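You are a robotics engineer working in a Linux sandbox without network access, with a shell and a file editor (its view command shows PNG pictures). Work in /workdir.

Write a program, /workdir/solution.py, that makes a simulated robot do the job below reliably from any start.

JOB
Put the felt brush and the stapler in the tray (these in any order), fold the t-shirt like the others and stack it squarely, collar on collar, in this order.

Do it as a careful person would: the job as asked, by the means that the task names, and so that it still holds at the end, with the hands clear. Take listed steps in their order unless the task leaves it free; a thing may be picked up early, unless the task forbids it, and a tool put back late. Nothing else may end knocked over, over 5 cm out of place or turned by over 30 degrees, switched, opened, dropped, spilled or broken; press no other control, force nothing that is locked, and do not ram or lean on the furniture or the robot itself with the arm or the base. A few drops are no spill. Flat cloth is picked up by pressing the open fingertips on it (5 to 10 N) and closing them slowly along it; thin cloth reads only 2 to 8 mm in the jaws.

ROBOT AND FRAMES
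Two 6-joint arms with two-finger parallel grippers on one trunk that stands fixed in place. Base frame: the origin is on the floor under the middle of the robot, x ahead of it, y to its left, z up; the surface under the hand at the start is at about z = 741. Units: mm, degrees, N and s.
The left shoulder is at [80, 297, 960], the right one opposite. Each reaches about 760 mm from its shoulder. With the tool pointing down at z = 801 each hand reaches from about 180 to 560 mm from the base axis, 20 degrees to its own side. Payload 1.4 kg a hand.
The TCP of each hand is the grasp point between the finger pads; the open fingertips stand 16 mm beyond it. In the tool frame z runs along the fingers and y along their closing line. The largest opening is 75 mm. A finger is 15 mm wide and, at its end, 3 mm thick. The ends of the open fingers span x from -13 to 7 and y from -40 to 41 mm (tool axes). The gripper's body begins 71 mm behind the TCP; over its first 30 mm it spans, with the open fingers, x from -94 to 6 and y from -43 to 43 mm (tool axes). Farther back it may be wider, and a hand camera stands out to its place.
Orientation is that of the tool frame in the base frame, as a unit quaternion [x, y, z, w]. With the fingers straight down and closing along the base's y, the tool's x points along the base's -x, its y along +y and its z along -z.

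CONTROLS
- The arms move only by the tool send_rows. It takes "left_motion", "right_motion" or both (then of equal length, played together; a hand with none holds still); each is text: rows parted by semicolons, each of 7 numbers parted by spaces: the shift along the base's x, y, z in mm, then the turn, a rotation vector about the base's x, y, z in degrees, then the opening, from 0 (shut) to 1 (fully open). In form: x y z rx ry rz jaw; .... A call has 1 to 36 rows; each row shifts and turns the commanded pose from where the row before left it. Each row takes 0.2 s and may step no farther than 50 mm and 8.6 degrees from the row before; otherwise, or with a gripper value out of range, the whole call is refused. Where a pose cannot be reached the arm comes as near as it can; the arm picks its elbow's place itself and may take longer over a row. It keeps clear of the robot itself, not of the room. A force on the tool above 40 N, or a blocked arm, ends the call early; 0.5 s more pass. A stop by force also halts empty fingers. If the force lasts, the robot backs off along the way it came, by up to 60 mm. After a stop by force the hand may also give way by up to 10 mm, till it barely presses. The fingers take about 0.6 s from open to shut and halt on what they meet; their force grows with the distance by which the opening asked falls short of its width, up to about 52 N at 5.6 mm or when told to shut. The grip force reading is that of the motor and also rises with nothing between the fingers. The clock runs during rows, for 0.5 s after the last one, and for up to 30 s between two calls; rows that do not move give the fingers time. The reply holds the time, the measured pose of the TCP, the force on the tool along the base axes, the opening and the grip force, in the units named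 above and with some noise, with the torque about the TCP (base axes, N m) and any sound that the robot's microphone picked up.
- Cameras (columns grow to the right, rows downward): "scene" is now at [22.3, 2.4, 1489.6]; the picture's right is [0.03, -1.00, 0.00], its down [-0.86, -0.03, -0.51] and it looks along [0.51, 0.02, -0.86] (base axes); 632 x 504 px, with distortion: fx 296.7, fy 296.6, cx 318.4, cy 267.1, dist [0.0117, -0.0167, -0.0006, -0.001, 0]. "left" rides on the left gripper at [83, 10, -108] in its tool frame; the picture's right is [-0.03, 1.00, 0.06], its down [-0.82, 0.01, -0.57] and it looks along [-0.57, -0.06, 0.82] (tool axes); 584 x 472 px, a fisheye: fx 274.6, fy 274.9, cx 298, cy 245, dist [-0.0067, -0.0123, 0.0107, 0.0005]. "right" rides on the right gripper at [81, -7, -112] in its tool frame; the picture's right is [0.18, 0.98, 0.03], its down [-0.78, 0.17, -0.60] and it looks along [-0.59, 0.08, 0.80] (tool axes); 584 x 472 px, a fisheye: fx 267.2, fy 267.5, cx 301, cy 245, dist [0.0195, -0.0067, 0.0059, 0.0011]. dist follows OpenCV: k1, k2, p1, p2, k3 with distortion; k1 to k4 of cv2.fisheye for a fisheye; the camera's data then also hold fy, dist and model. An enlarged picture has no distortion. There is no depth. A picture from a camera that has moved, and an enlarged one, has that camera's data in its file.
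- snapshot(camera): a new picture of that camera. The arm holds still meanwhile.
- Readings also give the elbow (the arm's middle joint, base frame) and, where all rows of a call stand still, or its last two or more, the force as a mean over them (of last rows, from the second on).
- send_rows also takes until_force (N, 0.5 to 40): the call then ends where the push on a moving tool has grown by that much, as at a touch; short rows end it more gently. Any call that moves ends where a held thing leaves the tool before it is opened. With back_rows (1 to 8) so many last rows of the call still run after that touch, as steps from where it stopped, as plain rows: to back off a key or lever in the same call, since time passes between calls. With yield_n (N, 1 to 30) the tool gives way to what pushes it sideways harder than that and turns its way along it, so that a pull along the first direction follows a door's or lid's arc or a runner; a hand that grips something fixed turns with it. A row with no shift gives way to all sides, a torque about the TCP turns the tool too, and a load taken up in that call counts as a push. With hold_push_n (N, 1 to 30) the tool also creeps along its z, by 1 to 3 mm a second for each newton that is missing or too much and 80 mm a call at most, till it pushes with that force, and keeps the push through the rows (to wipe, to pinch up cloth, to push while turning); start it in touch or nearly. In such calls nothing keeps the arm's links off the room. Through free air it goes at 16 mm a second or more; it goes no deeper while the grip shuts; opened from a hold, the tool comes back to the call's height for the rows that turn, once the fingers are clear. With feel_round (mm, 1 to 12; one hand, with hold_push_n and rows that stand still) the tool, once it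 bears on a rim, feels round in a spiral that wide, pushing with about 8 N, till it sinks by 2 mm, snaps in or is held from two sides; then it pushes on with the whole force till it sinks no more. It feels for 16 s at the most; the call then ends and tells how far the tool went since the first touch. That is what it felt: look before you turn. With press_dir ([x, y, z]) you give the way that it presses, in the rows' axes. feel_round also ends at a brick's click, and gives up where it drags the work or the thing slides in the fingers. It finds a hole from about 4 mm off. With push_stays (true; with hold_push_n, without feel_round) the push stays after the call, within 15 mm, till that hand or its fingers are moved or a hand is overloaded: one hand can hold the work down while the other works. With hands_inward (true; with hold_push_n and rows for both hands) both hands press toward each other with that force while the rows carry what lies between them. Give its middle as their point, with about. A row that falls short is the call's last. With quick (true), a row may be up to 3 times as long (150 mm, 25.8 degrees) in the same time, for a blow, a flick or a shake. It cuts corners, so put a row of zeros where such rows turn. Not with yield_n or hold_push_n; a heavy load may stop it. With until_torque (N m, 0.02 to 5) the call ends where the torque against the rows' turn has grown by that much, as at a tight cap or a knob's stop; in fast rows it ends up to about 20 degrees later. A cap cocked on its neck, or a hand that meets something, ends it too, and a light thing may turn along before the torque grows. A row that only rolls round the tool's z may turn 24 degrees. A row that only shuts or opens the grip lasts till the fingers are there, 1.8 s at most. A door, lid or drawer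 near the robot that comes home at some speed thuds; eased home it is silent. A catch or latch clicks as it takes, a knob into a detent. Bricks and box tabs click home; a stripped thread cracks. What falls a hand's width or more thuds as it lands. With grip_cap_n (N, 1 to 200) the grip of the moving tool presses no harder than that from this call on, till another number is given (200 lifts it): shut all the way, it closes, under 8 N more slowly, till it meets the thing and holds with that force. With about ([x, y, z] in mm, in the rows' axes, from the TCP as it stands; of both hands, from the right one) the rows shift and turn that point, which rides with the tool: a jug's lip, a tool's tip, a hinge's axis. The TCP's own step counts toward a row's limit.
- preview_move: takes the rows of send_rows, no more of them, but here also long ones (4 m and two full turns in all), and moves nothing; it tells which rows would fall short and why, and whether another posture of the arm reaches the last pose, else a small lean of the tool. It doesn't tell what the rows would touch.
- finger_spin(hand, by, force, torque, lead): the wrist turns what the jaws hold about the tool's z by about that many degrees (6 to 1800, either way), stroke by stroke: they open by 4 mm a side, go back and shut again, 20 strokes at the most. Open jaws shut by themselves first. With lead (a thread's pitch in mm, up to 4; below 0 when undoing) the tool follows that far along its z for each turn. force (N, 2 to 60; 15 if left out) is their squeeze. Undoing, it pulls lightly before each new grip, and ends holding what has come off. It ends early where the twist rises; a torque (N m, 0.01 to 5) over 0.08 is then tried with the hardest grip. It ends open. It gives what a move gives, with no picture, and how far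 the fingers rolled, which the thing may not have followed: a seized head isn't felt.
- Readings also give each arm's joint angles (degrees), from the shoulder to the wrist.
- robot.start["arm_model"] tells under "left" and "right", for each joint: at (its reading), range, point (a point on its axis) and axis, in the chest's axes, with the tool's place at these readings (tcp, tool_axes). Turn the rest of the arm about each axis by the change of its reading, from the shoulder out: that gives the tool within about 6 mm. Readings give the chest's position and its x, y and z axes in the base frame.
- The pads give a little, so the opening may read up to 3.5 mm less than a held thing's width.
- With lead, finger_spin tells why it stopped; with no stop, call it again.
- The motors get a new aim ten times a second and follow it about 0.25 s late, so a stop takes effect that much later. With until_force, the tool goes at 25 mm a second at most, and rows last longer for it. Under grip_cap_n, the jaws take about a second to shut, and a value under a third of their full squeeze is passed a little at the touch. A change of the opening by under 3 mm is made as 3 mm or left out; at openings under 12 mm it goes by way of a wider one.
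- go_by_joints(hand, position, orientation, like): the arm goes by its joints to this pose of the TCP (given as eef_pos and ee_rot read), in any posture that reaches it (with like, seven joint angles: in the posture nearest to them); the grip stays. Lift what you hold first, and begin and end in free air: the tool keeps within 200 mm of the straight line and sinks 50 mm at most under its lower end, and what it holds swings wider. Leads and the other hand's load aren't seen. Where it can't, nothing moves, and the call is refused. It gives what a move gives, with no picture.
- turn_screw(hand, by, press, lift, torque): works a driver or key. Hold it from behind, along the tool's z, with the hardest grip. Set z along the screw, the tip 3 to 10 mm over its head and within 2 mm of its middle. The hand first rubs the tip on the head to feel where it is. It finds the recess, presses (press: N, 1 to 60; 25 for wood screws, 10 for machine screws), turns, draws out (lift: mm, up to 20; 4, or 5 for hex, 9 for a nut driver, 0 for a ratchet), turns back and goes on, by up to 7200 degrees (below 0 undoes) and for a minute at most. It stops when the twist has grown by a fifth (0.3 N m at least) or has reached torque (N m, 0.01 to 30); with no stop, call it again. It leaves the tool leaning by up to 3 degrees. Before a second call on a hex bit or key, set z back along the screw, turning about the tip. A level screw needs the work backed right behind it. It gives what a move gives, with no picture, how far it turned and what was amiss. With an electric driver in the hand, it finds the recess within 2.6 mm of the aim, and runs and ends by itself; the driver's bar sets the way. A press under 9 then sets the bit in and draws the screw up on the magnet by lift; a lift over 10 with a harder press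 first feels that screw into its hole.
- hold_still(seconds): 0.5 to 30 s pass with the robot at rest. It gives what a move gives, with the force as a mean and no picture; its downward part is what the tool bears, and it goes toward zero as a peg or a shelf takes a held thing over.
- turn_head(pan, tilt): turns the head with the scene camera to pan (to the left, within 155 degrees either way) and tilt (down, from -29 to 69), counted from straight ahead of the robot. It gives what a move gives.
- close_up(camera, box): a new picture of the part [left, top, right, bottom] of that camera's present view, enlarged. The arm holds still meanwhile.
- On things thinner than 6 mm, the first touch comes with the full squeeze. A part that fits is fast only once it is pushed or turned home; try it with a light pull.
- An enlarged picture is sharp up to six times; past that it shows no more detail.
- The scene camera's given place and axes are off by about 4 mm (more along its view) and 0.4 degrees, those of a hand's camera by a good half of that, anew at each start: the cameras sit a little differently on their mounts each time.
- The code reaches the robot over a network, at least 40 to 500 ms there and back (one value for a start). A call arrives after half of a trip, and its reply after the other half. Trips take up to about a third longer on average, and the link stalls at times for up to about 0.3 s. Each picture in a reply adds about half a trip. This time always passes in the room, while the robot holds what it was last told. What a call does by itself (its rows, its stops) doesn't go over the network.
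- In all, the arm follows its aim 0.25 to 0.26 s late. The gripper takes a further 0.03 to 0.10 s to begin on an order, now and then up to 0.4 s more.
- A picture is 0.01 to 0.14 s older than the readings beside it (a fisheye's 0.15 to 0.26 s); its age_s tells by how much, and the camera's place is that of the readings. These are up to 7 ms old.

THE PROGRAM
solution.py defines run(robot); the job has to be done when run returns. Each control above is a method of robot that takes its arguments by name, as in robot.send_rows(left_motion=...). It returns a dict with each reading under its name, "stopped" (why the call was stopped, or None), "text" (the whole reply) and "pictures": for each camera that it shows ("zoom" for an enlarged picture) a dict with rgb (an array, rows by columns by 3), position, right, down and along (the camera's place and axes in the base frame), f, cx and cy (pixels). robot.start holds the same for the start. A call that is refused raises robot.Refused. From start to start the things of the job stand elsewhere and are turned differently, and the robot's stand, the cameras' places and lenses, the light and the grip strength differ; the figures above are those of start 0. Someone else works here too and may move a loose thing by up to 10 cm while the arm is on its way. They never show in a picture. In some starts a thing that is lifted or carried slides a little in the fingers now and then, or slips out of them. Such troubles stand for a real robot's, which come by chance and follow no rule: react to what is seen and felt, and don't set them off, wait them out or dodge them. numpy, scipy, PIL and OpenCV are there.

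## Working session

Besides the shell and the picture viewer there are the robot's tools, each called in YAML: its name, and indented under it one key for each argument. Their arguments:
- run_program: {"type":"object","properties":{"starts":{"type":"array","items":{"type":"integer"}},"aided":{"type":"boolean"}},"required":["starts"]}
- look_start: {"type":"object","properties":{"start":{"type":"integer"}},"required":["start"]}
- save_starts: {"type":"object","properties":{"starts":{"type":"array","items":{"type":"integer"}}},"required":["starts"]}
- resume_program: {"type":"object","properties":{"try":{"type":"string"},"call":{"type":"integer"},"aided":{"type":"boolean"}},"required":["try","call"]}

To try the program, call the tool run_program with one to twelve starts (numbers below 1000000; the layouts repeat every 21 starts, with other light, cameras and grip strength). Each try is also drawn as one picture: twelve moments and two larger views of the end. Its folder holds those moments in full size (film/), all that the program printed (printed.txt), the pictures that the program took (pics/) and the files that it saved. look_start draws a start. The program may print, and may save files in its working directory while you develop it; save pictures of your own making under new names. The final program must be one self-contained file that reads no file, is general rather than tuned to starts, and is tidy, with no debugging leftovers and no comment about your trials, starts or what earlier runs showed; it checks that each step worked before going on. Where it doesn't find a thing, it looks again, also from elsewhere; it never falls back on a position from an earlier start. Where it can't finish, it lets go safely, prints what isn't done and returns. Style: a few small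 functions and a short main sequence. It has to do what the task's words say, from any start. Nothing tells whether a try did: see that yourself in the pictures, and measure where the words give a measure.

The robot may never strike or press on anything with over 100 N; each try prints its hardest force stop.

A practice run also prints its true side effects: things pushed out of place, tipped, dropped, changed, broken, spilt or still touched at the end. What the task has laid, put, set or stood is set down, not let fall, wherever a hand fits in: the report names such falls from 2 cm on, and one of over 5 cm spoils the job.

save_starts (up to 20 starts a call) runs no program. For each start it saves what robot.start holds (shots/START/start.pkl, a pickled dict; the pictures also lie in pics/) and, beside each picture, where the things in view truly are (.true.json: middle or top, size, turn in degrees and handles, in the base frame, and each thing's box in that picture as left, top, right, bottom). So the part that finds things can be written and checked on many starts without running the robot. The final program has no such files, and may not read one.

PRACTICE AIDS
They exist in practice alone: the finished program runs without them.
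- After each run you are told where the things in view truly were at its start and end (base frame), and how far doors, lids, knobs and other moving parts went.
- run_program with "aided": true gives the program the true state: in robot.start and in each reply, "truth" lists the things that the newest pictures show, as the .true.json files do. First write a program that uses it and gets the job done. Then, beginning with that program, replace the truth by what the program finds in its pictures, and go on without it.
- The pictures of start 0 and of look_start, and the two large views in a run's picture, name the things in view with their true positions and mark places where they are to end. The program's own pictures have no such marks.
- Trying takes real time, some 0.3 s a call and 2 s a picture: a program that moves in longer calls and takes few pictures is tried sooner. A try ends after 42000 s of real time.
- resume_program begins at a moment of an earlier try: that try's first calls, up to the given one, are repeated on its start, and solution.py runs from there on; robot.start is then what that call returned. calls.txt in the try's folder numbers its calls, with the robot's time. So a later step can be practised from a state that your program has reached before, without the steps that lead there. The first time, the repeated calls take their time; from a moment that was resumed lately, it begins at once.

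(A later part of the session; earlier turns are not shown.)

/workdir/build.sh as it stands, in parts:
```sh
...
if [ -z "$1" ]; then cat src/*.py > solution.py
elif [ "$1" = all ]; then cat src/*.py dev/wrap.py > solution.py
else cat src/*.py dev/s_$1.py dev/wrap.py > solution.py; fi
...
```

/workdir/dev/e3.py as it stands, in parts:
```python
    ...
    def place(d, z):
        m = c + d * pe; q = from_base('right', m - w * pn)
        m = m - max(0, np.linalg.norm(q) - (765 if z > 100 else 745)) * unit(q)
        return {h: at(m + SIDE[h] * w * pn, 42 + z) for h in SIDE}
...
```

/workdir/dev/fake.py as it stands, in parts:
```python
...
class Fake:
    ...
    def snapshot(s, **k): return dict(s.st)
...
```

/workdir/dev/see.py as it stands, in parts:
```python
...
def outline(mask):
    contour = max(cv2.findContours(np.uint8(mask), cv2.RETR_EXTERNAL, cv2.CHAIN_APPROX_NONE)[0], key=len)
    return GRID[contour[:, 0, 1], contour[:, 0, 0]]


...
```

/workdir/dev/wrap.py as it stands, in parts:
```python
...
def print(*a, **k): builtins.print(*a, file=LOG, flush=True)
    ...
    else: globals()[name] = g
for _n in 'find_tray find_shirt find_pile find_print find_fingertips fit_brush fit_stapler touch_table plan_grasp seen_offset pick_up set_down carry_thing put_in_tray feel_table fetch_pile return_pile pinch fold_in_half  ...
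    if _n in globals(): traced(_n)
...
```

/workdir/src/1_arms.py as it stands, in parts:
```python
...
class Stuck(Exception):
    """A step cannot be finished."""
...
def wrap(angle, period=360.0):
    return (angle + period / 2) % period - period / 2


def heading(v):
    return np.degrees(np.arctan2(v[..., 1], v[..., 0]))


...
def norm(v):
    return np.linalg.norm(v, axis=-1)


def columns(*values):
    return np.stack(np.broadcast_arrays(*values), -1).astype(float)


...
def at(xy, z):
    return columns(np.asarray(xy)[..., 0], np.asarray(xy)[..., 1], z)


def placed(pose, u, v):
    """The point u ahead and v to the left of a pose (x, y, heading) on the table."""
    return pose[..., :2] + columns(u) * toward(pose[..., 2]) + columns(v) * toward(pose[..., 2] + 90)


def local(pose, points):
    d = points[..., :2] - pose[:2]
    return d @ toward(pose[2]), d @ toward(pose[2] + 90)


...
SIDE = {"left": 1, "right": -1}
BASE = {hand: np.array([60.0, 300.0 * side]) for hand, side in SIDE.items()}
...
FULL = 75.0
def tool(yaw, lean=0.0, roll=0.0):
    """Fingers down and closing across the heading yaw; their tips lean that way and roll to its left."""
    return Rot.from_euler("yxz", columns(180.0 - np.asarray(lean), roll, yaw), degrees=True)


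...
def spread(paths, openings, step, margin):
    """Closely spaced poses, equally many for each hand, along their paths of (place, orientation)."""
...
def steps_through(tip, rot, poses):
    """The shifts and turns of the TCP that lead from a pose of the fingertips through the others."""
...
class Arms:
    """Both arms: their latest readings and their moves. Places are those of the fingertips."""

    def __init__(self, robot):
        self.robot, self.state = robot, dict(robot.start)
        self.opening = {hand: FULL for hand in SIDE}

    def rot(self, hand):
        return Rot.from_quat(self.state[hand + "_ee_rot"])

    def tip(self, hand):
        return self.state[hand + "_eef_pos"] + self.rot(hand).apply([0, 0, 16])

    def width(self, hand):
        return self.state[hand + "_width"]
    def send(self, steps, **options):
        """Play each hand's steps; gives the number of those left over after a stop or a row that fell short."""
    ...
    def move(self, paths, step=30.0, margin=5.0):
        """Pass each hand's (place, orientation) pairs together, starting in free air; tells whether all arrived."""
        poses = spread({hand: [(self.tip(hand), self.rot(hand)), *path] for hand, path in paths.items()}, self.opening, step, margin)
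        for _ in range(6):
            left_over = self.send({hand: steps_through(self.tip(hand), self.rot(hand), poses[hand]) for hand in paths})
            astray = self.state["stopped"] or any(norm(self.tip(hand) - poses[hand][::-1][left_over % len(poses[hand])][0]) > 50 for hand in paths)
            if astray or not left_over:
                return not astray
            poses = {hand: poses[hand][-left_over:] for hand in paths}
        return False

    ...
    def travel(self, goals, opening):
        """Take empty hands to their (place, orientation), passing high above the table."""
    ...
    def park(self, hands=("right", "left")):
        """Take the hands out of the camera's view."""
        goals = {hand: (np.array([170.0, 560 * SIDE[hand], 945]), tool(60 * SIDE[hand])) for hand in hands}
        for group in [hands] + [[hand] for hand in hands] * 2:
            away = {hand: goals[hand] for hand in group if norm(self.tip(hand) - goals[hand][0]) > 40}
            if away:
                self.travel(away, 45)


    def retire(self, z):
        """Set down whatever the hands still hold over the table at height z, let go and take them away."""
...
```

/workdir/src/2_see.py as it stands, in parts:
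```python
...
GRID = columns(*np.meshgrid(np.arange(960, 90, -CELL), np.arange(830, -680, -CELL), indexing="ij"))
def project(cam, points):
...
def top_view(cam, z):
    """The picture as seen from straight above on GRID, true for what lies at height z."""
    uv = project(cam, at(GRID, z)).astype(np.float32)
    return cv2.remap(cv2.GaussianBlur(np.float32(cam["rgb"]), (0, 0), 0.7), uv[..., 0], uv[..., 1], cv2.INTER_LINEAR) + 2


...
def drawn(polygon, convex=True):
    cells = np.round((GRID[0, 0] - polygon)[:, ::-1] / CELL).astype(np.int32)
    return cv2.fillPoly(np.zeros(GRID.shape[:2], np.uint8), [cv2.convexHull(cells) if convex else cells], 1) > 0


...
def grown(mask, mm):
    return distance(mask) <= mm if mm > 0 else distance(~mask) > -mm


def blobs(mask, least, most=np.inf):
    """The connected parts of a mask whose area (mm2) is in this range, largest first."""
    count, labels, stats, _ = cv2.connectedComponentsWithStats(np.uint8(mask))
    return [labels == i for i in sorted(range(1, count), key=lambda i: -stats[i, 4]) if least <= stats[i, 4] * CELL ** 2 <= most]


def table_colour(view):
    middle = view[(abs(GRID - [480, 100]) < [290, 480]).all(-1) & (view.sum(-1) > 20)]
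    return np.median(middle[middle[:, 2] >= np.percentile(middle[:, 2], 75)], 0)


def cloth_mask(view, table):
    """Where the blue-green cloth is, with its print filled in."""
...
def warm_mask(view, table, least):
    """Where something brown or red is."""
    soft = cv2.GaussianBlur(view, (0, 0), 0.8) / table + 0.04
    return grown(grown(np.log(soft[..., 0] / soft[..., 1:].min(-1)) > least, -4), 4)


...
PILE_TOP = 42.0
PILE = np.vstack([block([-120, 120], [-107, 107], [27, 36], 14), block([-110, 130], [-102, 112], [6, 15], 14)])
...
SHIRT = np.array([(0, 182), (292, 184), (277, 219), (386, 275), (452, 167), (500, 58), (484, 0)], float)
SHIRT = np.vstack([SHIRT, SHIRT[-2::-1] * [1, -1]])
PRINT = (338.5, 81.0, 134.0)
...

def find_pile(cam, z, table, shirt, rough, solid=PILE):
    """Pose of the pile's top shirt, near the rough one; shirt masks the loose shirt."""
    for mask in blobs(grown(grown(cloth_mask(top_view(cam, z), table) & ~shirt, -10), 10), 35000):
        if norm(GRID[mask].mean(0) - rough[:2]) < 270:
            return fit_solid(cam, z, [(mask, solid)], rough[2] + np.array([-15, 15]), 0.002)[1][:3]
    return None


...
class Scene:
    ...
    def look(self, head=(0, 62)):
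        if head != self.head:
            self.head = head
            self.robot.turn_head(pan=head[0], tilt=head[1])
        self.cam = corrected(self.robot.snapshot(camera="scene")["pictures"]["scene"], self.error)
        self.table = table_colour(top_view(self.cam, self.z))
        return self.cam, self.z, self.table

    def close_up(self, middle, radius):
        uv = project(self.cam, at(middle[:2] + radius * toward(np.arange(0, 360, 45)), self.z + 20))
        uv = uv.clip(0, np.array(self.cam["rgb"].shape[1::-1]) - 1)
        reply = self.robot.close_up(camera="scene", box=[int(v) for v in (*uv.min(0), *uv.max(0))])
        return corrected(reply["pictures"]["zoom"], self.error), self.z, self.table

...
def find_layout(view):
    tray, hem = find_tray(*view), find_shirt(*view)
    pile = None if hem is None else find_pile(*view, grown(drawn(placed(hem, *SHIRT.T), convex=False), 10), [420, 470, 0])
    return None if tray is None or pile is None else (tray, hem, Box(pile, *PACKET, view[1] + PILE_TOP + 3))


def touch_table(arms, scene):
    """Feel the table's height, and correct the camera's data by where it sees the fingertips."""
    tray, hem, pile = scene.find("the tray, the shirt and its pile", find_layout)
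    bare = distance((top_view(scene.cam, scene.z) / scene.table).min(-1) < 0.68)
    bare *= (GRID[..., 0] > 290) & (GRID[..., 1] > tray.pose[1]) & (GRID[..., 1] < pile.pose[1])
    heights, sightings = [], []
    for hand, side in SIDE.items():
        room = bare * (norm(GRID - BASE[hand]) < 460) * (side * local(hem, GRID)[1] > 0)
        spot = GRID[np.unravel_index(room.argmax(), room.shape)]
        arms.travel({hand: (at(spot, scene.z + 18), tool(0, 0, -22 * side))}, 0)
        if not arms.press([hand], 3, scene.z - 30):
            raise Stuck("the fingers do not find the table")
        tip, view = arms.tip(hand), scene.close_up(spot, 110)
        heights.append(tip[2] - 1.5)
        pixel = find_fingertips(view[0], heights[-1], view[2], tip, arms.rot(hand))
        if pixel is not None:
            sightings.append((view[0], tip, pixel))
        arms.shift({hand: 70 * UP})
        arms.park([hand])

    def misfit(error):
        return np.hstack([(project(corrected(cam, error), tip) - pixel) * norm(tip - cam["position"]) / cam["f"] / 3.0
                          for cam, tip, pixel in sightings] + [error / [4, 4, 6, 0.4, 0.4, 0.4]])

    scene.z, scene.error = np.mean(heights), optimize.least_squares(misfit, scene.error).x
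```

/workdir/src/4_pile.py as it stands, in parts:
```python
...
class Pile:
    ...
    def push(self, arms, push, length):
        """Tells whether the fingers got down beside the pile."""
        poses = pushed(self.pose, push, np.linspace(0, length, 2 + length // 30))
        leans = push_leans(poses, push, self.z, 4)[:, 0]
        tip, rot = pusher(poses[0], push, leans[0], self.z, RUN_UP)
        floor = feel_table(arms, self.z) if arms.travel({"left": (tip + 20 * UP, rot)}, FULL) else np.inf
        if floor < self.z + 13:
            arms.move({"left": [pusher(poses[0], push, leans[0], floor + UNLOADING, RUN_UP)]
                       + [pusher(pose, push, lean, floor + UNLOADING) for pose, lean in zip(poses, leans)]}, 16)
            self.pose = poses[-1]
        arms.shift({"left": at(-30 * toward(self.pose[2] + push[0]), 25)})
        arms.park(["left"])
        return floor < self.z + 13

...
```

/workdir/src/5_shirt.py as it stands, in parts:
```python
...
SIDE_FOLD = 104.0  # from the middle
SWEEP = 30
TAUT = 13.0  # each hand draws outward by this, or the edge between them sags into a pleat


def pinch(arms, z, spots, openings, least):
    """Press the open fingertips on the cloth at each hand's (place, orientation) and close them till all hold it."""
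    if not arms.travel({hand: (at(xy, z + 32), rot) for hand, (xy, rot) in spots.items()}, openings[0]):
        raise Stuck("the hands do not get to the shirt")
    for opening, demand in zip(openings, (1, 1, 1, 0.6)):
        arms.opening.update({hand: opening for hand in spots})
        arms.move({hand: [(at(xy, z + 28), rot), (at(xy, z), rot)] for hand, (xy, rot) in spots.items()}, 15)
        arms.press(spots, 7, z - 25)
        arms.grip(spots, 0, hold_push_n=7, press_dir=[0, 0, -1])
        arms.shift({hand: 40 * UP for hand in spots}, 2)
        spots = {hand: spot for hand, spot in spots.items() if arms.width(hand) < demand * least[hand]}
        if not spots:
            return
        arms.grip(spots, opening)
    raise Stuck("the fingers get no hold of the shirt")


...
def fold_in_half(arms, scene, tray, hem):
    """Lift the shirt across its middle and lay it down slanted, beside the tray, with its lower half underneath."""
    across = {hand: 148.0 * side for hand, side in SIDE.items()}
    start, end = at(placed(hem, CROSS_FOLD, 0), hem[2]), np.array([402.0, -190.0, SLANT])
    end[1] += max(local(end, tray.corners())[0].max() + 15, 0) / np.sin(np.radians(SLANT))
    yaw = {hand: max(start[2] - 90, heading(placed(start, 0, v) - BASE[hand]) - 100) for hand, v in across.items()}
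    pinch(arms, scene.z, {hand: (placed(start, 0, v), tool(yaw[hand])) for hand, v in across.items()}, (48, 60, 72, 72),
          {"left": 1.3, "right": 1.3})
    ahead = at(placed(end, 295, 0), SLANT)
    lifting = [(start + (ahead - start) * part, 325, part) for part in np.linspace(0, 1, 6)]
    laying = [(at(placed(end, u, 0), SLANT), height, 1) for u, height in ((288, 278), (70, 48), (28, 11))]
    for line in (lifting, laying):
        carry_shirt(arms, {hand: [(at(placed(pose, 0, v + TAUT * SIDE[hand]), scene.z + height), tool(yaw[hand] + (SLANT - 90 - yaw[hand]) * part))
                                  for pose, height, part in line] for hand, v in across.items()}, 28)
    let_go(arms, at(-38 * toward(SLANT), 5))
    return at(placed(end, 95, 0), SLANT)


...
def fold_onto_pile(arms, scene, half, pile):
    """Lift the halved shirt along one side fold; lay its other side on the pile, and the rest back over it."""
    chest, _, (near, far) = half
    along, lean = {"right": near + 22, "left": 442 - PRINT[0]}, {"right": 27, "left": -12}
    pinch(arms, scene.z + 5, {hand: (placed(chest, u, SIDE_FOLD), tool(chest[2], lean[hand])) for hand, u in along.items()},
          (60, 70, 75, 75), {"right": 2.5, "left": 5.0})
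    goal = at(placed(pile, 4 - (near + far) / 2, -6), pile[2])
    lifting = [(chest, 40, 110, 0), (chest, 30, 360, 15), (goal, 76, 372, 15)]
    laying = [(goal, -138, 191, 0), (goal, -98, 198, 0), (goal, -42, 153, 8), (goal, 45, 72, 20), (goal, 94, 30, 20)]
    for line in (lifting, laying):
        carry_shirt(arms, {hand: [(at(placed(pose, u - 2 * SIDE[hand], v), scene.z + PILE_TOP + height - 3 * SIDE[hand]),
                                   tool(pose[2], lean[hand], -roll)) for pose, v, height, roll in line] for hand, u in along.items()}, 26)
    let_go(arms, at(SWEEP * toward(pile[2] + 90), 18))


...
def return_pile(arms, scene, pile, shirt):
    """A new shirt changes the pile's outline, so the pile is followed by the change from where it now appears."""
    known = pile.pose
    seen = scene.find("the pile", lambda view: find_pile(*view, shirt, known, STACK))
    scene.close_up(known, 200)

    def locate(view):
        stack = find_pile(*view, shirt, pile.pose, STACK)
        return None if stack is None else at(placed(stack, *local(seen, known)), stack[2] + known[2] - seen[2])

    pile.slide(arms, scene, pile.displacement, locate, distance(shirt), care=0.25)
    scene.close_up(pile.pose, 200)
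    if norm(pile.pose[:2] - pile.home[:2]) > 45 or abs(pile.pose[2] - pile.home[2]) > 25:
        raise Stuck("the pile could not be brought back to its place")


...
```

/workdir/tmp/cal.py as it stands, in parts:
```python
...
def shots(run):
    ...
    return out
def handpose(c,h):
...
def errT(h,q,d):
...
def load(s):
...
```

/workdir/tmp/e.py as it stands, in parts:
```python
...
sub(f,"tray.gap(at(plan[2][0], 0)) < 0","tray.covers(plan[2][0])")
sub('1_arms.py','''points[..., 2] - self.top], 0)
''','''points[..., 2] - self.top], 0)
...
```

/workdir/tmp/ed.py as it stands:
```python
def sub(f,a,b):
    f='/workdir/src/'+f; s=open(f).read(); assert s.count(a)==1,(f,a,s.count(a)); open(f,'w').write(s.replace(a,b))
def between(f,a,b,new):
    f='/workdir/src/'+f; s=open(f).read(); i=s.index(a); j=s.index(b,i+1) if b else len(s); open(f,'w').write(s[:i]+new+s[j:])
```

View /workdir/tmp/a.png

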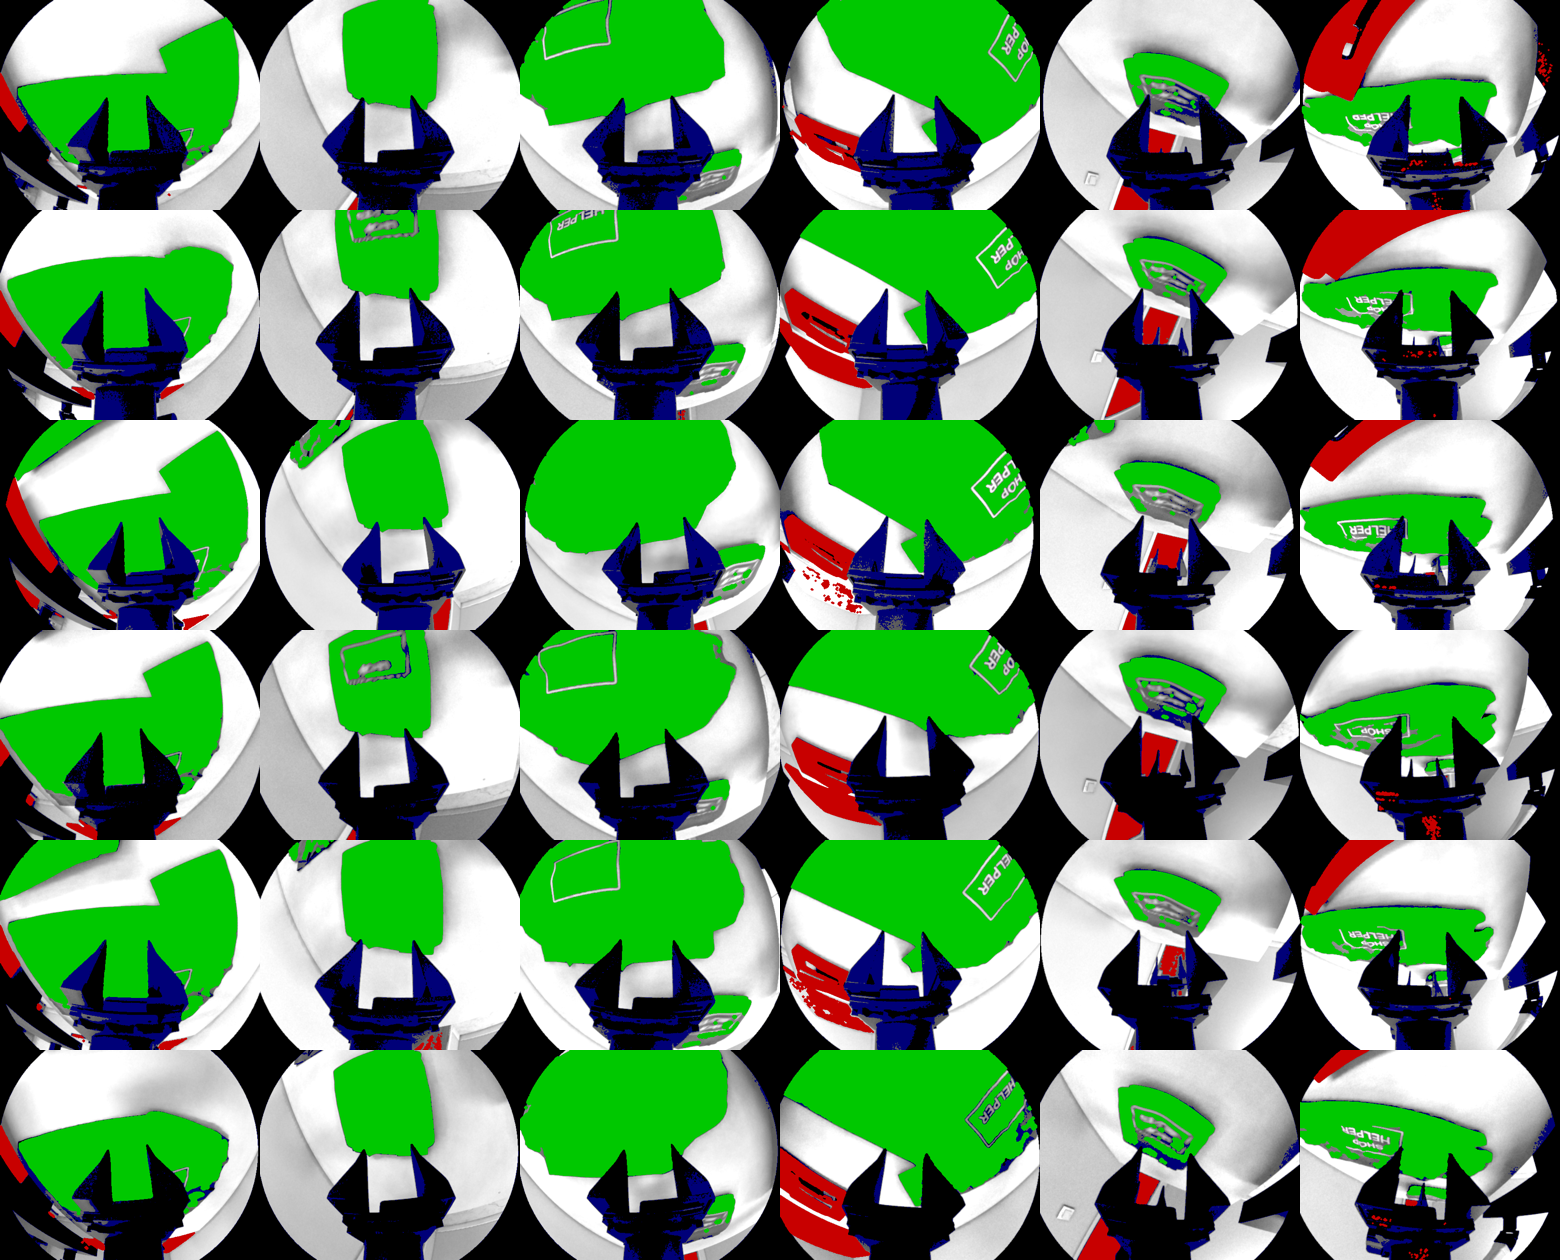

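```bash
cd /workdir && python3 - <<'EOF'
exec(open('/workdir/tmp/ed.py').read())
between('2_see.py','def hand_error','def corrected','''def outline(mask, z):
    cells = max(cv2.findContours(np.uint8(mask), cv2.RETR_EXTERNAL, cv2.CHAIN_APPROX_NONE)[0], key=len)[::4, 0]
    return at(GRID[cells[:, 1], cells[:, 0]], z)


def hand_error(cam, tip, outlines):
    """How far off their readings the fingertips are, by where their camera sees the cloth that has these outlines."""
    view, table = np.float32(cam["rgb"]) + 2, table_colour(top_view(cam, outlines[0][0, 2]))
    cloth = cloth_mask(view, table)
    bare = grown(grown((view / table).mean(-1) > 0.55, -10), 10) & ~cloth & ~warm_mask(view, table, 0.2)
    evidence = np.float32(cloth) - bare

    def misfit(error):
        turn, shown = Rot.from_rotvec(error[3:] * SLACK[3:], degrees=True), np.zeros(cloth.shape, np.uint8)
        for points in outlines:
            pixels = project(cam, tip + turn.apply(points - tip - error[:3] * SLACK[:3]))
            cv2.fillPoly(shown, [np.int32(16 * pixels)], 1, shift=4)
        global DBG; DBG = error * SLACK, shown
        return PRIOR * error @ error - np.vdot(evidence, shown)

    error = np.zeros(6)
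    for step in (1.0, -0.5):
        error = optimize.minimize(misfit, error, method="Nelder-Mead",
                                  options={"initial_simplex": error + step * np.eye(7, 6), "xatol": 0.03, "fatol": 10}).x
    misfit(error)
    return (error * SLACK)[:2]


SLACK, PRIOR = np.array([12, 12, 5, 4, 4, 3]), 40


''')
EOF
grep -n "def corrected" src/2_see.py
cat > tmp/t_hand.py <<'EOF'
exec(open('/workdir/tmp/cal.py').read())
import time
from PIL import Image, ImageDraw
CAL=pickle.load(open('/workdir/tmp/cal.pkl','rb')); num=lambda s:list(map(float,re.findall(r'-?\d+\.?\d*',s)))
SHOW=[]
for a in sys.argv[1:]: exec(a)
ims=[]; t0=time.time()
for s in (243,218,189,198,191,300):
    d='/workdir/runs/023_start%d'%s; L=open(d+'/log.txt').read().split('\n'); S=shots('023_start%d'%s)
    z=num(next(l for l in L if l.startswith('> pinch')))[0]
    pile=np.array(num(next(l for l in L if l.startswith('> fold_onto')))[-3:])
    i=next(k for k,l in enumerate(L) if l.startswith('< fold_in_half')); c=pickle.load(open(d+'/cam%03d.pkl'%int(next(l for l in L[i:] if 'snaps' in l).split()[0][1:]),'rb'))
    v=top_view(c,z+8); half=blobs(cloth_mask(v,table_colour(v))&(GRID[...,1]<200),0)[0]
    ref=top_view(S[0][3],z+4); flat=blobs(cloth_mask(ref,table_colour(ref)),0)[0]
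    pc=[x for x in S if x[0]=='pile'][0][3]; pile=find_pile(pc,z,table_colour(v),grown(half,6),pile)
    PL=[outline(drawn(placed(pile,*PILE[PILE[:,2]==hh,:2].T)),z+hh) for hh in np.unique(PILE[:,2])]
    for h in SIDE:
        H=[x for x in S if x[1]==h and x[0]!='cal']; o=[]
        for k,(x,lay) in enumerate(zip(H,([outline(flat,z+4)],PL,PL,[outline(half,z+4),outline(half,z+12)]))):
            c=x[3]; tip,rot=handpose(c,h); e=hand_error(c,tip,lay); R,t=errT(h,np.array(c['state'][h+'_joint angles']),CAL[s,h][:6])
            o.append('%3d %3d %3d r%.1f (%3d %3d) |'%(*DBG[0][:3],norm(DBG[0][3:]+R.as_rotvec(degrees=True)),*(R.apply(tip)+t+CAL[s,h][6:]-tip)[:2]))
            if s in SHOW:
                J=np.uint8((c['rgb']/255)**0.6*255); m=DBG[1]>0; J[m&~grown(m,-4)]=(255,255,0)
                ims.append(Image.fromarray(J).resize((400,323)))
        print(s,h[0],*o)
print(time.time()-t0)
if ims:
    W=Image.new('RGB',(1600,323*((len(ims)+3)//4)))
    for k,i in enumerate(ims): W.paste(i,(400*(k%4),323*(k//4)))
    W.save('/workdir/tmp/a.png')
EOF
python3 tmp/t_hand.py 'SHOW=[243,300]'
```

```text
246:def corrected(cam, error):
243 l  -7  -4  -6 r1.9 ( -9  -3) |   4  13  12 r5.5 ( -3  -4) | -15   1   9 r4.3 ( -4  -7) |  -2  -2  -2 r1.6 ( -6   0) |
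243 r  -4 -30  -2 r2.4 ( -8 -29) |   0 -52   2 r3.9 (  6 -39) |   5 -59  -3 r3.7 ( 12 -40) |  -4 -29 -10 r3.1 ( -1 -23) |
218 l   1   0   4 r1.4 (  6   2) |  14  17  11 r5.0 (  5   8) | -13  20   5 r5.4 (  4  10) |   2  -5   5 r1.4 (  9   0) |
218 r   8 -10   5 r1.2 ( 12 -14) |   4 -36   2 r3.1 ( 14 -19) |   6 -33  -2 r1.3 ( 18 -21) |   9 -11  -7 r1.6 ( 22 -12) |
189 l   0  -4   2 r3.9 (  8   2) |  23   7   6 r6.9 (  0  -5) | -11   6  10 r5.9 (  4  -6) |   0   6  -4 r2.2 (  3   4) |
189 r   5 -22  -8 r2.6 (  2 -16) |  -7 -36   8 r2.1 ( 10 -20) | -11 -31  -1 r2.8 ( 14 -21) |   3  -6 -12 r1.6 (  1 -15) |
198 l   0  -8   3 r0.9 (  1  -4) |  14  -6  16 r4.2 (  5   0) |  -6  13   9 r3.9 (  1   1) |   7  -7   2 r1.8 (  3  -6) |
198 r -13  -5   4 r3.7 (  8  -8) |   4 -28   3 r1.9 ( 19  -9) |  -1 -25   2 r3.3 ( 20 -12) |   6  -4  -7 r2.6 ( 12 -12) |
191 l  -1  -9   0 r0.9 (  0  -4) |  23   5  10 r7.4 (  1  -1) |  -5  15   6 r5.4 (  0  -1) |   0  -3   1 r0.9 ( -2  -4) |
191 r  -4  -4   2 r2.3 ( -2  -8) | -10 -30   6 r1.8 ( 12 -10) | -14 -18  -1 r3.7 ( 15 -10) |   3  -6  -7 r2.5 (  0  -8) |
300 l   4   2  -1 r1.2 ( -4   5) |  20   7   9 r9.6 (-11   6) | -17  14   2 r5.0 ( -9   5) |   0   0   0 r3.3 ( -2   5) |
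300 r   1  -1   3 r3.8 ( -5   0) |  -3 -16  11 r2.4 (  3   2) | -15  -8   7 r3.3 (  2   1) |   2   4   1 r4.0 (  3   2) |
7.5352864265441895
```

View /workdir/tmp/a.png

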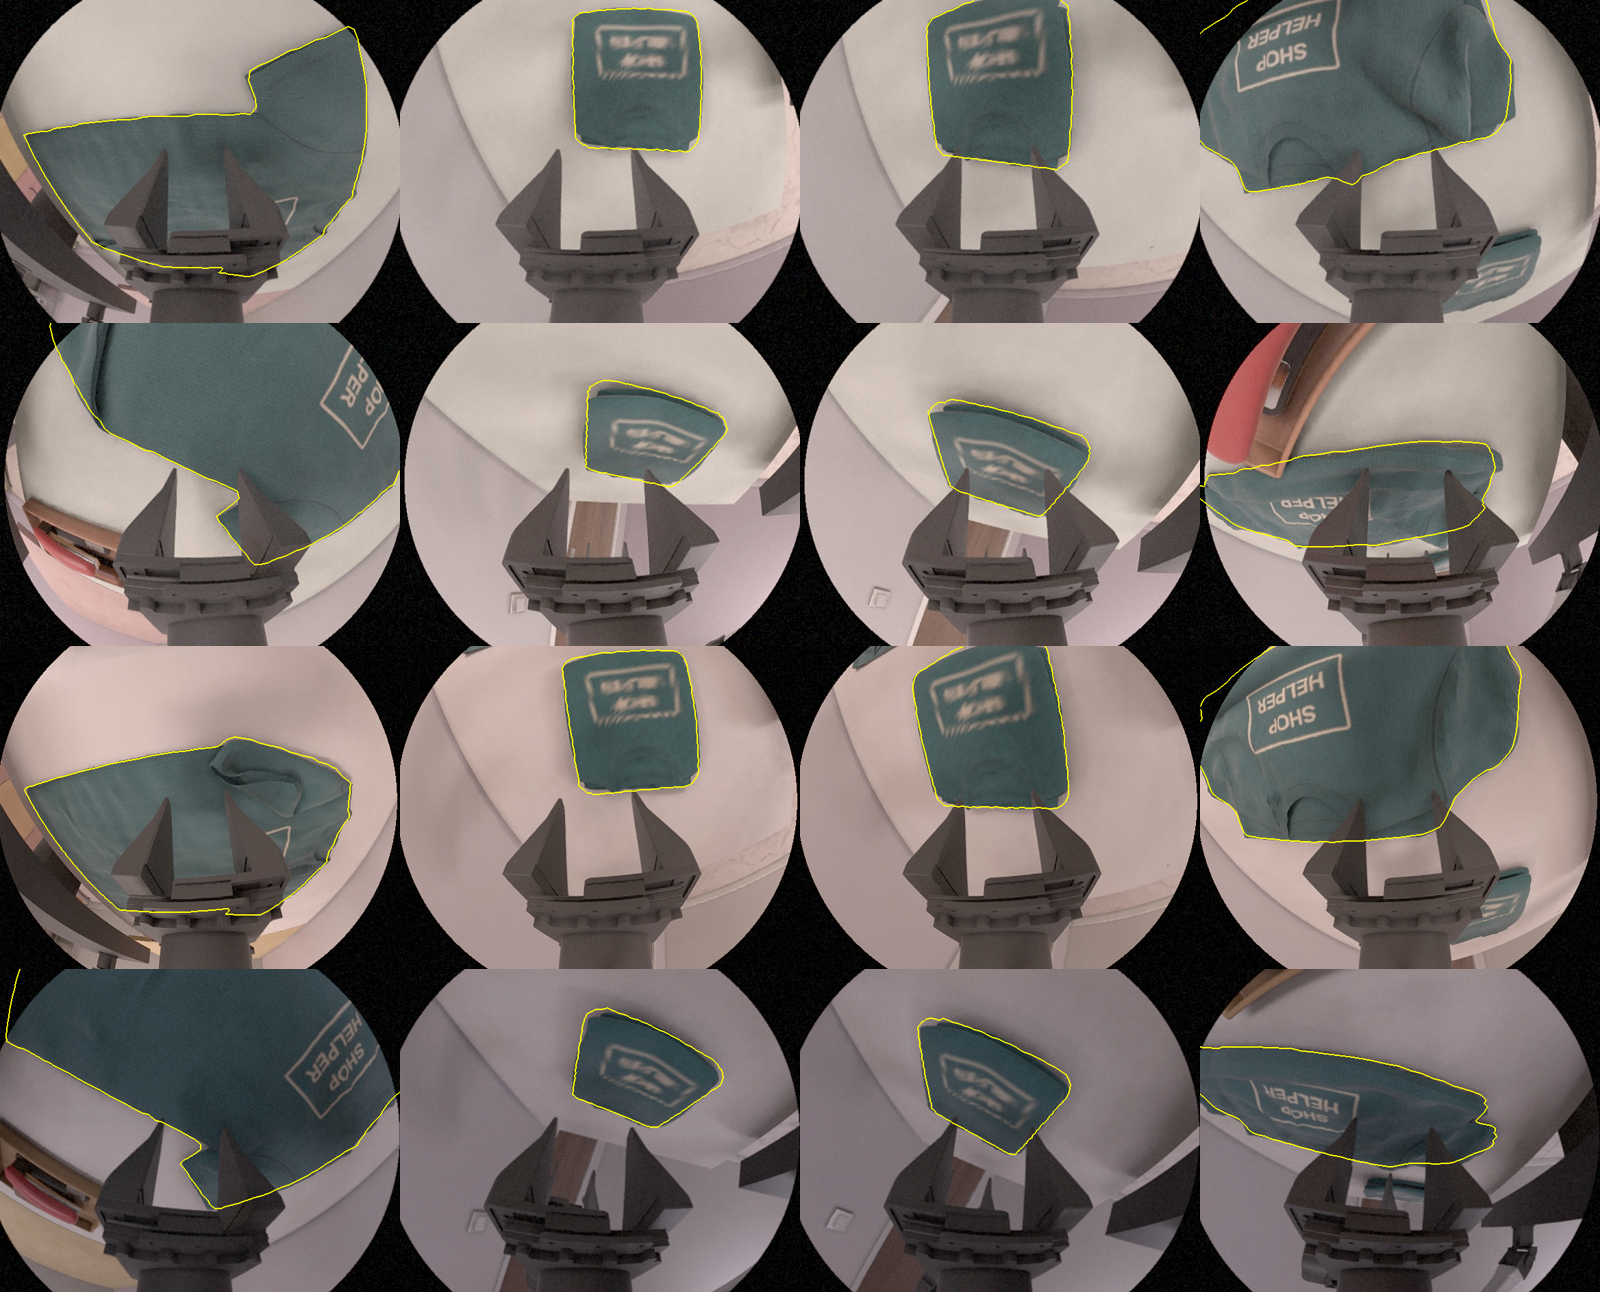

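```bash
cd /workdir && python3 - <<'EOF'
s=open('tmp/t_hand.py').read()
s=s.replace("SHOW=[]","SHOW=[]; SH=-2; D=[]; Q=0")
s=s.replace("outline(drawn(placed(pile,*PILE[PILE[:,2]==hh,:2].T)),z+hh)","outline(grown(drawn(placed(pile,*PILE[PILE[:,2]==hh,:2].T)),SH),z+hh)")
s=s.replace("""            o.append('%3d %3d %3d r%.1f (%3d %3d) |'%(*DBG[0][:3],norm(DBG[0][3:]+R.as_rotvec(degrees=True)),*(R.apply(tip)+t+CAL[s,h][6:]-tip)[:2]))""",
"""            F=np.array([0,0,62. if k else 0]); a=local(F,DBG[0]); b=local(F,R.apply(tip)+t+CAL[s,h][6:]-tip); D.append([*np.subtract(a,b),DBG[0][2]])
            o.append('%3d %3d %3d r%.1f (%3d %3d) |'%(*a,DBG[0][2],norm(DBG[0][3:]+R.as_rotvec(degrees=True)),*b))""")
s=s.replace("        print(s,h[0],*o)","        if not Q: print(s,h[0],*o)")
s=s.replace("print(time.time()-t0)","D=np.reshape(D,(6,2,4,3))\nfor i in (0,1): print('lr'[i],*['%3d %3d %3d +- %2d %2d |'%(*D[:,i,k].mean(0).round(),*D[:,i,k].std(0)[:2].round()) for k in range(4)])")
open('tmp/t_hand.py','w').write(s)
EOF
for a in 'SH=-2;PRIOR=40' 'SH=-4;PRIOR=40' 'SH=-6;PRIOR=40' 'SH=-6;PRIOR=120' 'SH=-8;PRIOR=40' 'SH=-6;PRIOR=80;SLACK=np.array([20,20,4,3,3,3])'; do echo $a; python3 tmp/t_hand.py "Q=1;$a"; done
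```

```text
SH=-2;PRIOR=40
l  -1  -4   0 +-  5  2 |  14  -5  10 +-  3 11 |   2  13   6 +-  4  6 |  -1  -1   0 +-  4  3 |
r  -2   0   1 +- 10  4 | -17   2   2 +-  4  6 | -16   9  -1 +-  3  6 |   1   4  -7 +-  5  5 |
SH=-4;PRIOR=40
l  -1  -4   0 +-  5  2 |   9  -6   8 +-  4  6 |   1   8   7 +-  3  6 |  -1  -1   0 +-  4  3 |
r  -2   0   1 +- 10  4 | -14   5   2 +-  5  5 | -12   9  -3 +-  4  5 |   1   4  -7 +-  5  5 |
SH=-6;PRIOR=40
l  -1  -4   0 +-  5  2 |   7  -4   4 +-  4  6 |  -1   6   4 +-  3  5 |  -1  -1   0 +-  4  3 |
r  -2   0   1 +- 10  4 | -10   6   0 +-  4  4 | -10   6  -5 +-  4  4 |   1   4  -7 +-  5  5 |
SH=-6;PRIOR=120
l  -1  -4   0 +-  5  1 |   5  -3   4 +-  3  5 |   1   5   4 +-  2  6 |  -2  -1   1 +-  3  4 |
r  -2   0   0 +-  7  3 |  -9   8  -1 +-  4  3 |  -9   8  -3 +-  4  2 |   0   3  -6 +-  4  6 |
SH=-8;PRIOR=40
l  -1  -4   0 +-  5  2 |   5  -3   2 +-  4  4 |  -1   2   2 +-  3  5 |  -1  -1   0 +-  4  3 |
r  -2   0   1 +- 10  4 |  -7   8  -1 +-  5  3 |  -7   5  -5 +-  4  4 |   1   4  -7 +-  5  5 |
SH=-6;PRIOR=80;SLACK=np.array([20,20,4,3,3,3])
l  -1  -4   0 +-  6  2 |   6  -4   3 +-  3  4 |   1   6   3 +-  4  7 |  -1  -3   1 +-  4  4 |
r  -3  -1   0 +- 11  3 | -13   5  -2 +-  3  5 | -12   4  -3 +-  3  5 |  -4  -1  -3 +-  6  8 |
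```

```bash
cd /workdir && cp -r src tmp/src_023 && python3 - <<'EOF'
exec(open('/workdir/tmp/ed.py').read())
sub('1_arms.py','''    """Both arms: their latest readings and their moves. Places are those of the fingertips."""
''','''    """Both arms: their latest readings and their moves.

    Places are those of the fingertips. A hand's error tells how far outward and round its arm's base they truly lie
    from where they are read; it holds only near the posture in which it was seen.
    """
''')
sub('1_arms.py','''        self.opening = {hand: FULL for hand in SIDE}
''','''        self.opening, self.error = {hand: FULL for hand in SIDE}, {}
''')
sub('1_arms.py','''    def tip(self, hand):
        return self.state[hand + "_eef_pos"] + self.rot(hand).apply([0, 0, 16])
''','''    def reading(self, hand):
        return self.state[hand + "_eef_pos"] + self.rot(hand).apply([0, 0, 16])

    def drift(self, hand, place):
        return at(placed(columns(0, 0, heading(place[:2] - BASE[hand])), *self.error.get(hand, (0, 0))), 0)

    def tip(self, hand):
        return self.reading(hand) + self.drift(hand, self.reading(hand))
''')
between('1_arms.py','        poses = spread({hand: [(self.tip','            if astray or not left_over','''        poses = spread({hand: [(self.reading(hand), self.rot(hand))] + [(p - self.drift(hand, p), r) for p, r in path]
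                        for hand, path in paths.items()}, self.opening, step, margin)
        for _ in range(6):
            left_over = self.send({hand: steps_through(self.reading(hand), self.rot(hand), poses[hand]) for hand in paths})
            astray = self.state["stopped"] or any(norm(self.reading(hand) - poses[hand][::-1][left_over % len(poses[hand])][0]) > 50 for hand in paths)
''')
sub('1_arms.py','''self.travel(away, 45)


''','''self.travel(away, 45)

''')
between('2_see.py','def hand_error','def corrected','''def hand_error(cam, tip, outlines):
    """How far off their readings the fingertips are, by where their camera sees the cloth that has these outlines."""
    view, table = np.float32(cam["rgb"]) + 2, table_colour(top_view(cam, outlines[0][0, 2]))
    cloth = cloth_mask(view, table)
    bare = grown(grown((view / table).mean(-1) > 0.55, -10), 10) & ~cloth & ~warm_mask(view, table, 0.2)
    evidence, usual = np.float32(cloth) - bare, np.array([13, 13, 5, 4, 4, 3])

    def misfit(error):
        turn, shown = Rot.from_rotvec(error[3:], degrees=True), np.zeros(cloth.shape, np.uint8)
        for points in outlines:
            cv2.fillPoly(shown, [np.int32(16 * project(cam, tip + turn.apply(points - tip - error[:3])))], 1, shift=4)
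        return 100 * norm(error / usual) ** 2 - np.vdot(evidence, shown)

    error = np.zeros(6)
    for steps in (usual, -usual / 2):
        options = {"initial_simplex": error + steps * np.eye(7, 6), "xatol": 0.2, "fatol": 10}
        error = optimize.minimize(misfit, error, method="Nelder-Mead", options=options).x
    return error[:2]


def sight_hands(arms, outlines):
    for hand in SIDE:
        tip = arms.reading(hand)
        error = hand_error(arms.robot.snapshot(camera=hand)["pictures"][hand], tip, outlines)
        arms.error[hand] = local(columns(0, 0, heading(tip[:2] - BASE[hand])), error)


''')
between('5_shirt.py','def pinch','    for opening, demand','''def hover(arms, z, spots, opening, outlines):
    """Take the hands to their (place, orientation) at height z, and see by the cloth there how far off they are."""
    arms.error = {}
    if not arms.travel({hand: (at(xy, z), rot) for hand, (xy, rot) in spots.items()}, opening):
        raise Stuck("the hands do not get to the shirt")
    sight_hands(arms, outlines)
    return arms.error


def pinch(arms, z, spots, openings, least):
    """Press the open fingertips on the cloth at each hand's (place, orientation) and close them till all hold it."""
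''')
EOF
grep -n "find_shirt\|find_layout" src/*.py
```

```text
src/2_see.py:171:def find_shirt(cam, z, table):
src/2_see.py:284:def find_layout(view):
src/2_see.py:285:    tray, hem = find_tray(*view), find_shirt(*view)
src/2_see.py:292:    tray, hem, pile = scene.find("the tray, the shirt and its pile", find_layout)
src/5_shirt.py:131:    tray, hem, stack = scene.find("the tray, the shirt and its pile", find_layout)
src/5_shirt.py:149:        pile = scene.find("the tray, the shirt and its pile", find_layout)[2]
```

```bash
cd /workdir && cat tmp/seq.py | head -30; python3 tmp/tv.py tmp/a.png 4 400 $(python3 tmp/seq.py flat,half,half2,packet 023_start198 021_start198 023_start300)
```

```text
"""seq.py what runs... : prints tv specs; what = flat|half|packet"""
import sys,re
out=[]
for r in sys.argv[2:]:
    L=open('/workdir/runs/%s/log.txt'%r).read().split('\n')
    for w in sys.argv[1].split(','):
        key,kind,view={'flat':('> fold_in_half','snaps',':440,110,310'),'half':('< fold_in_half','close',':460,-90,260'),'half2':('< fold_in_half','snaps',':460,-90,300'),'packet':('< fold_onto_pile','close','')}[w]
        try:
            i=next(k for k,l in enumerate(L) if l.startswith(key)); j=next(k for k in (range(i,0,-1) if w=='flat' else range(i,len(L))) if kind in L[k])
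            out.append('%s:%s%s'%(r,L[j].split()[0][1:],view))
        except StopIteration: pass
print(' '.join(out))
```

View /workdir/tmp/a.png

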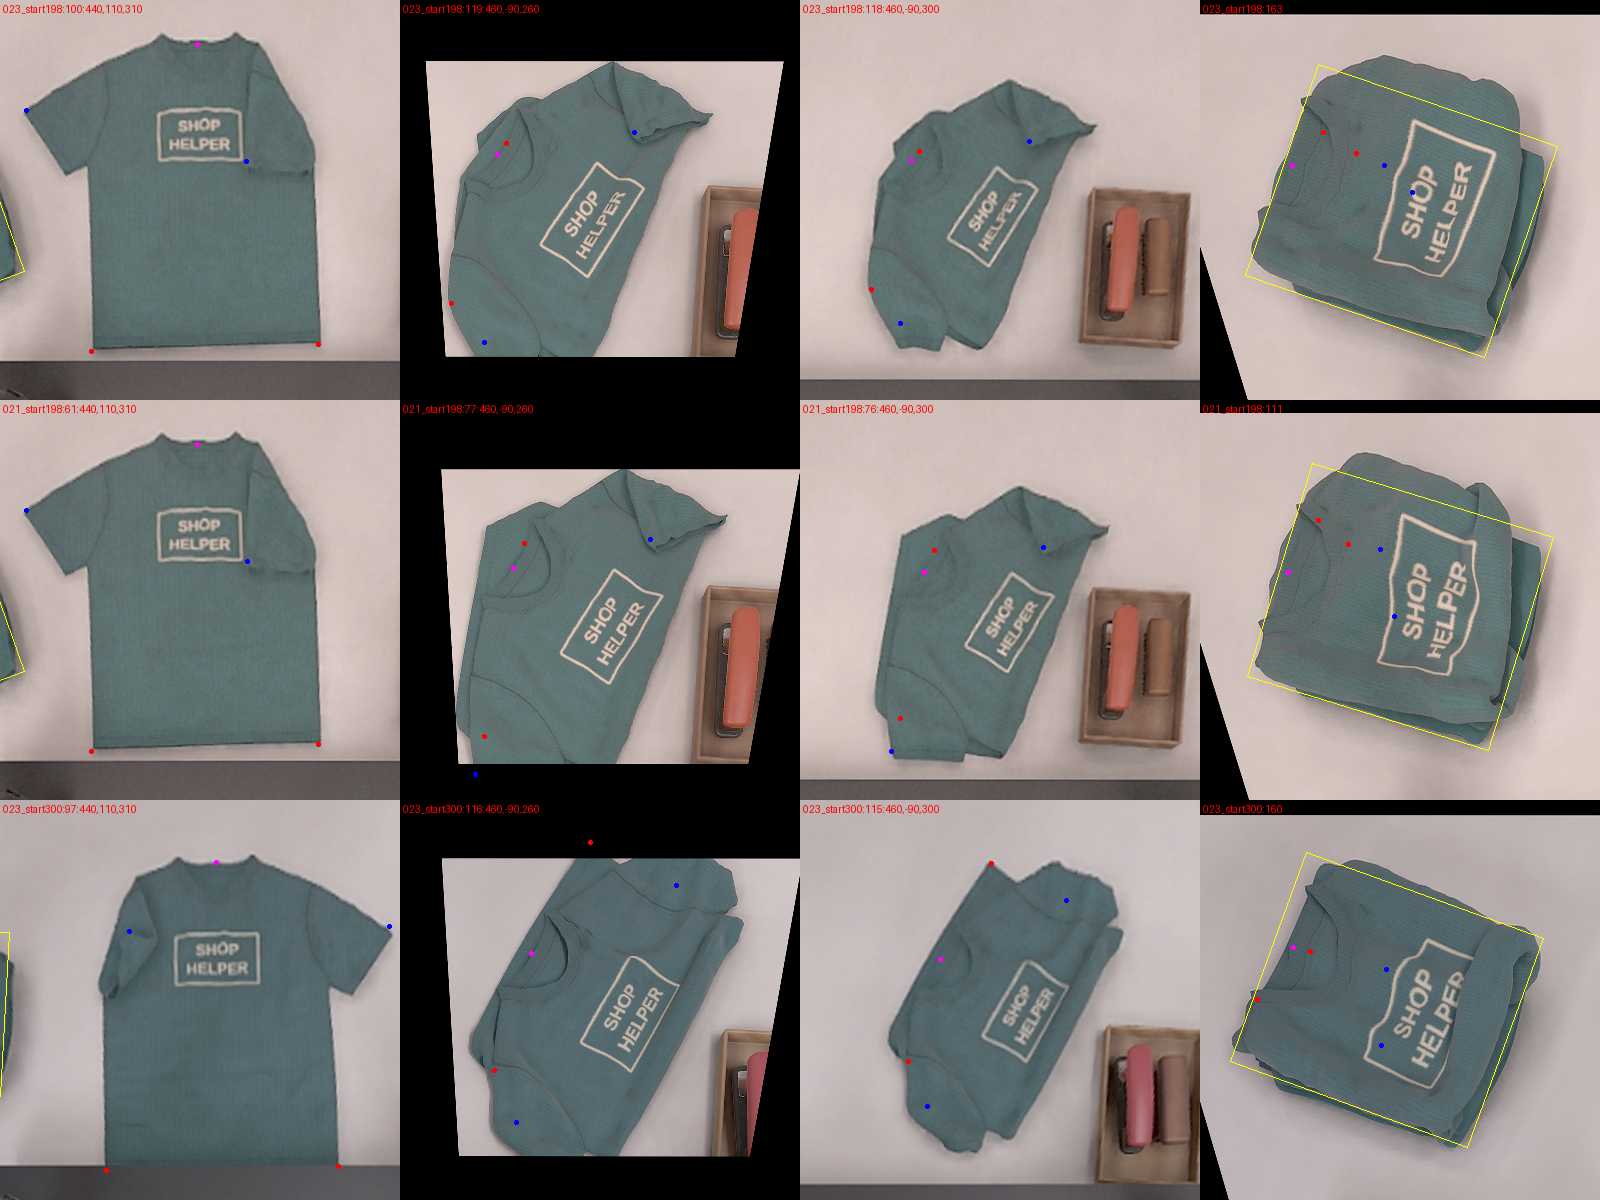

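```bash
cd /workdir && python3 - <<'EOF'
exec(open('/workdir/tmp/ed.py').read())
between('5_shirt.py','    pinch(arms, scene.z, {hand: (placed(start','    ahead = ','''    spots = {hand: (placed(start, 0, v), tool(yaw[hand])) for hand, v in across.items()}
    hover(arms, scene.z + 32, spots, 48, [outline(cloth_mask(top_view(scene.cam, scene.z + 4), scene.table) & shirt_area(hem), scene.z + 4)])
    pinch(arms, scene.z, spots, (48, 60, 72, 72), {"left": 1.3, "right": 1.3})
''')
between('5_shirt.py','    chest, _, (near, far) = half\n    along','    goal = ','''    chest, mask, (near, far) = half
    along, lean = {"right": near + 22, "left": 442 - PRINT[0]}, {"right": 27, "left": -12}
''')
between('5_shirt.py','    goal = ','    lifting = [(chest','''    goal = at(placed(pile, 4 - (near + far) / 2, -6), pile[2])
    layers = [outline(grown(drawn(placed(pile, *PILE[PILE[:, 2] == z, :2].T)), -7), scene.z + z) for z in np.unique(PILE[:, 2])]
    over_pile = hover(arms, scene.z + PILE_TOP + 72, {hand: (placed(goal, u, 45), tool(goal[2], lean[hand], -20)) for hand, u in along.items()}, 60, layers)
    spots = {hand: (placed(chest, u, SIDE_FOLD), tool(chest[2], lean[hand])) for hand, u in along.items()}
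    hover(arms, scene.z + 37, spots, 60, [outline(mask, scene.z + z) for z in (4, 12)])
    pinch(arms, scene.z + 5, spots, (60, 70, 75, 75), {"right": 2.5, "left": 5.0})
    arms.error = over_pile
''')
sub('5_shirt.py','''        arms.park([hand])


def fold_in''','''        arms.park([hand])
    arms.error = {}


def fold_in''')
sub('5_shirt.py','SWEEP = 30\n','')
sub('5_shirt.py','SWEEP * toward','30 * toward')
sub('2_see.py','grown(drawn(placed(hem, *SHIRT.T), convex=False), 10), [420','shirt_area(hem), [420')
sub('2_see.py','def find_pile','''def shirt_area(hem):
    return grown(drawn(placed(hem, *SHIRT.T), convex=False), 10)


def find_pile''')
sub('5_shirt.py','    scene.close_up(known, 200)\n','')
sub('5_shirt.py','    scene.close_up(pile.pose, 200)\n','')
s=open('dev/wrap.py').read()
s=s.replace("for _n in 'find_tray","""_carry, _return = carry_shirt, return_pile
def carry_shirt(arms, *a):
    _carry(arms, *a); print('HANG'); arms.robot.snapshot(camera='scene')
def return_pile(arms, scene, pile, shirt):
    scene.look(); scene.close_up(pile.pose, 200)
    try: _return(arms, scene, pile, shirt)
    finally: scene.close_up(pile.pose, 200)
for _n in 'hover hand_error find_tray""")
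open('dev/wrap.py','w').write(s)
EOF
grep -n -A12 "^> fold_onto" runs/023_start243/log.txt | cut -c1-250; grep -c . runs/023_start243/log.txt; ./build.sh all
```

```text
236:> fold_onto_pile (([437 -119 56.3], <435x755>, [-84.9 168]), [420 341 71.4])
237-SHOT pile scene
238-  #140 t-1.0 r1251 close scene
239-  #141 t328.6 r1255 send_ | l n27 [481 391 916] R(71,-12,-8) F[-3 -1 -1] w60.0 | r n27 [428 233 910] R(68,43,-12) F[5 8 0] w59.8 
240-SHOT dry left
241-  #142 t-1.0 r1256 snaps left
242-SHOT dry right
243-  #143 t-1.0 r1257 snaps right
244-  #144 t334.3 r1260 send_ | l n21 [400 417 858] R(71,-12,-20) F[1 0 1] w60.0 | r n21 [347 262 862] R(68,37,-21) F[2 7 2] w59.8 
245-SHOT dry left
246-  #145 t-1.0 r1261 snaps left
247-SHOT dry right
248-  #146 t-1.0 r1262 snaps right
338
1046 solution.py
```

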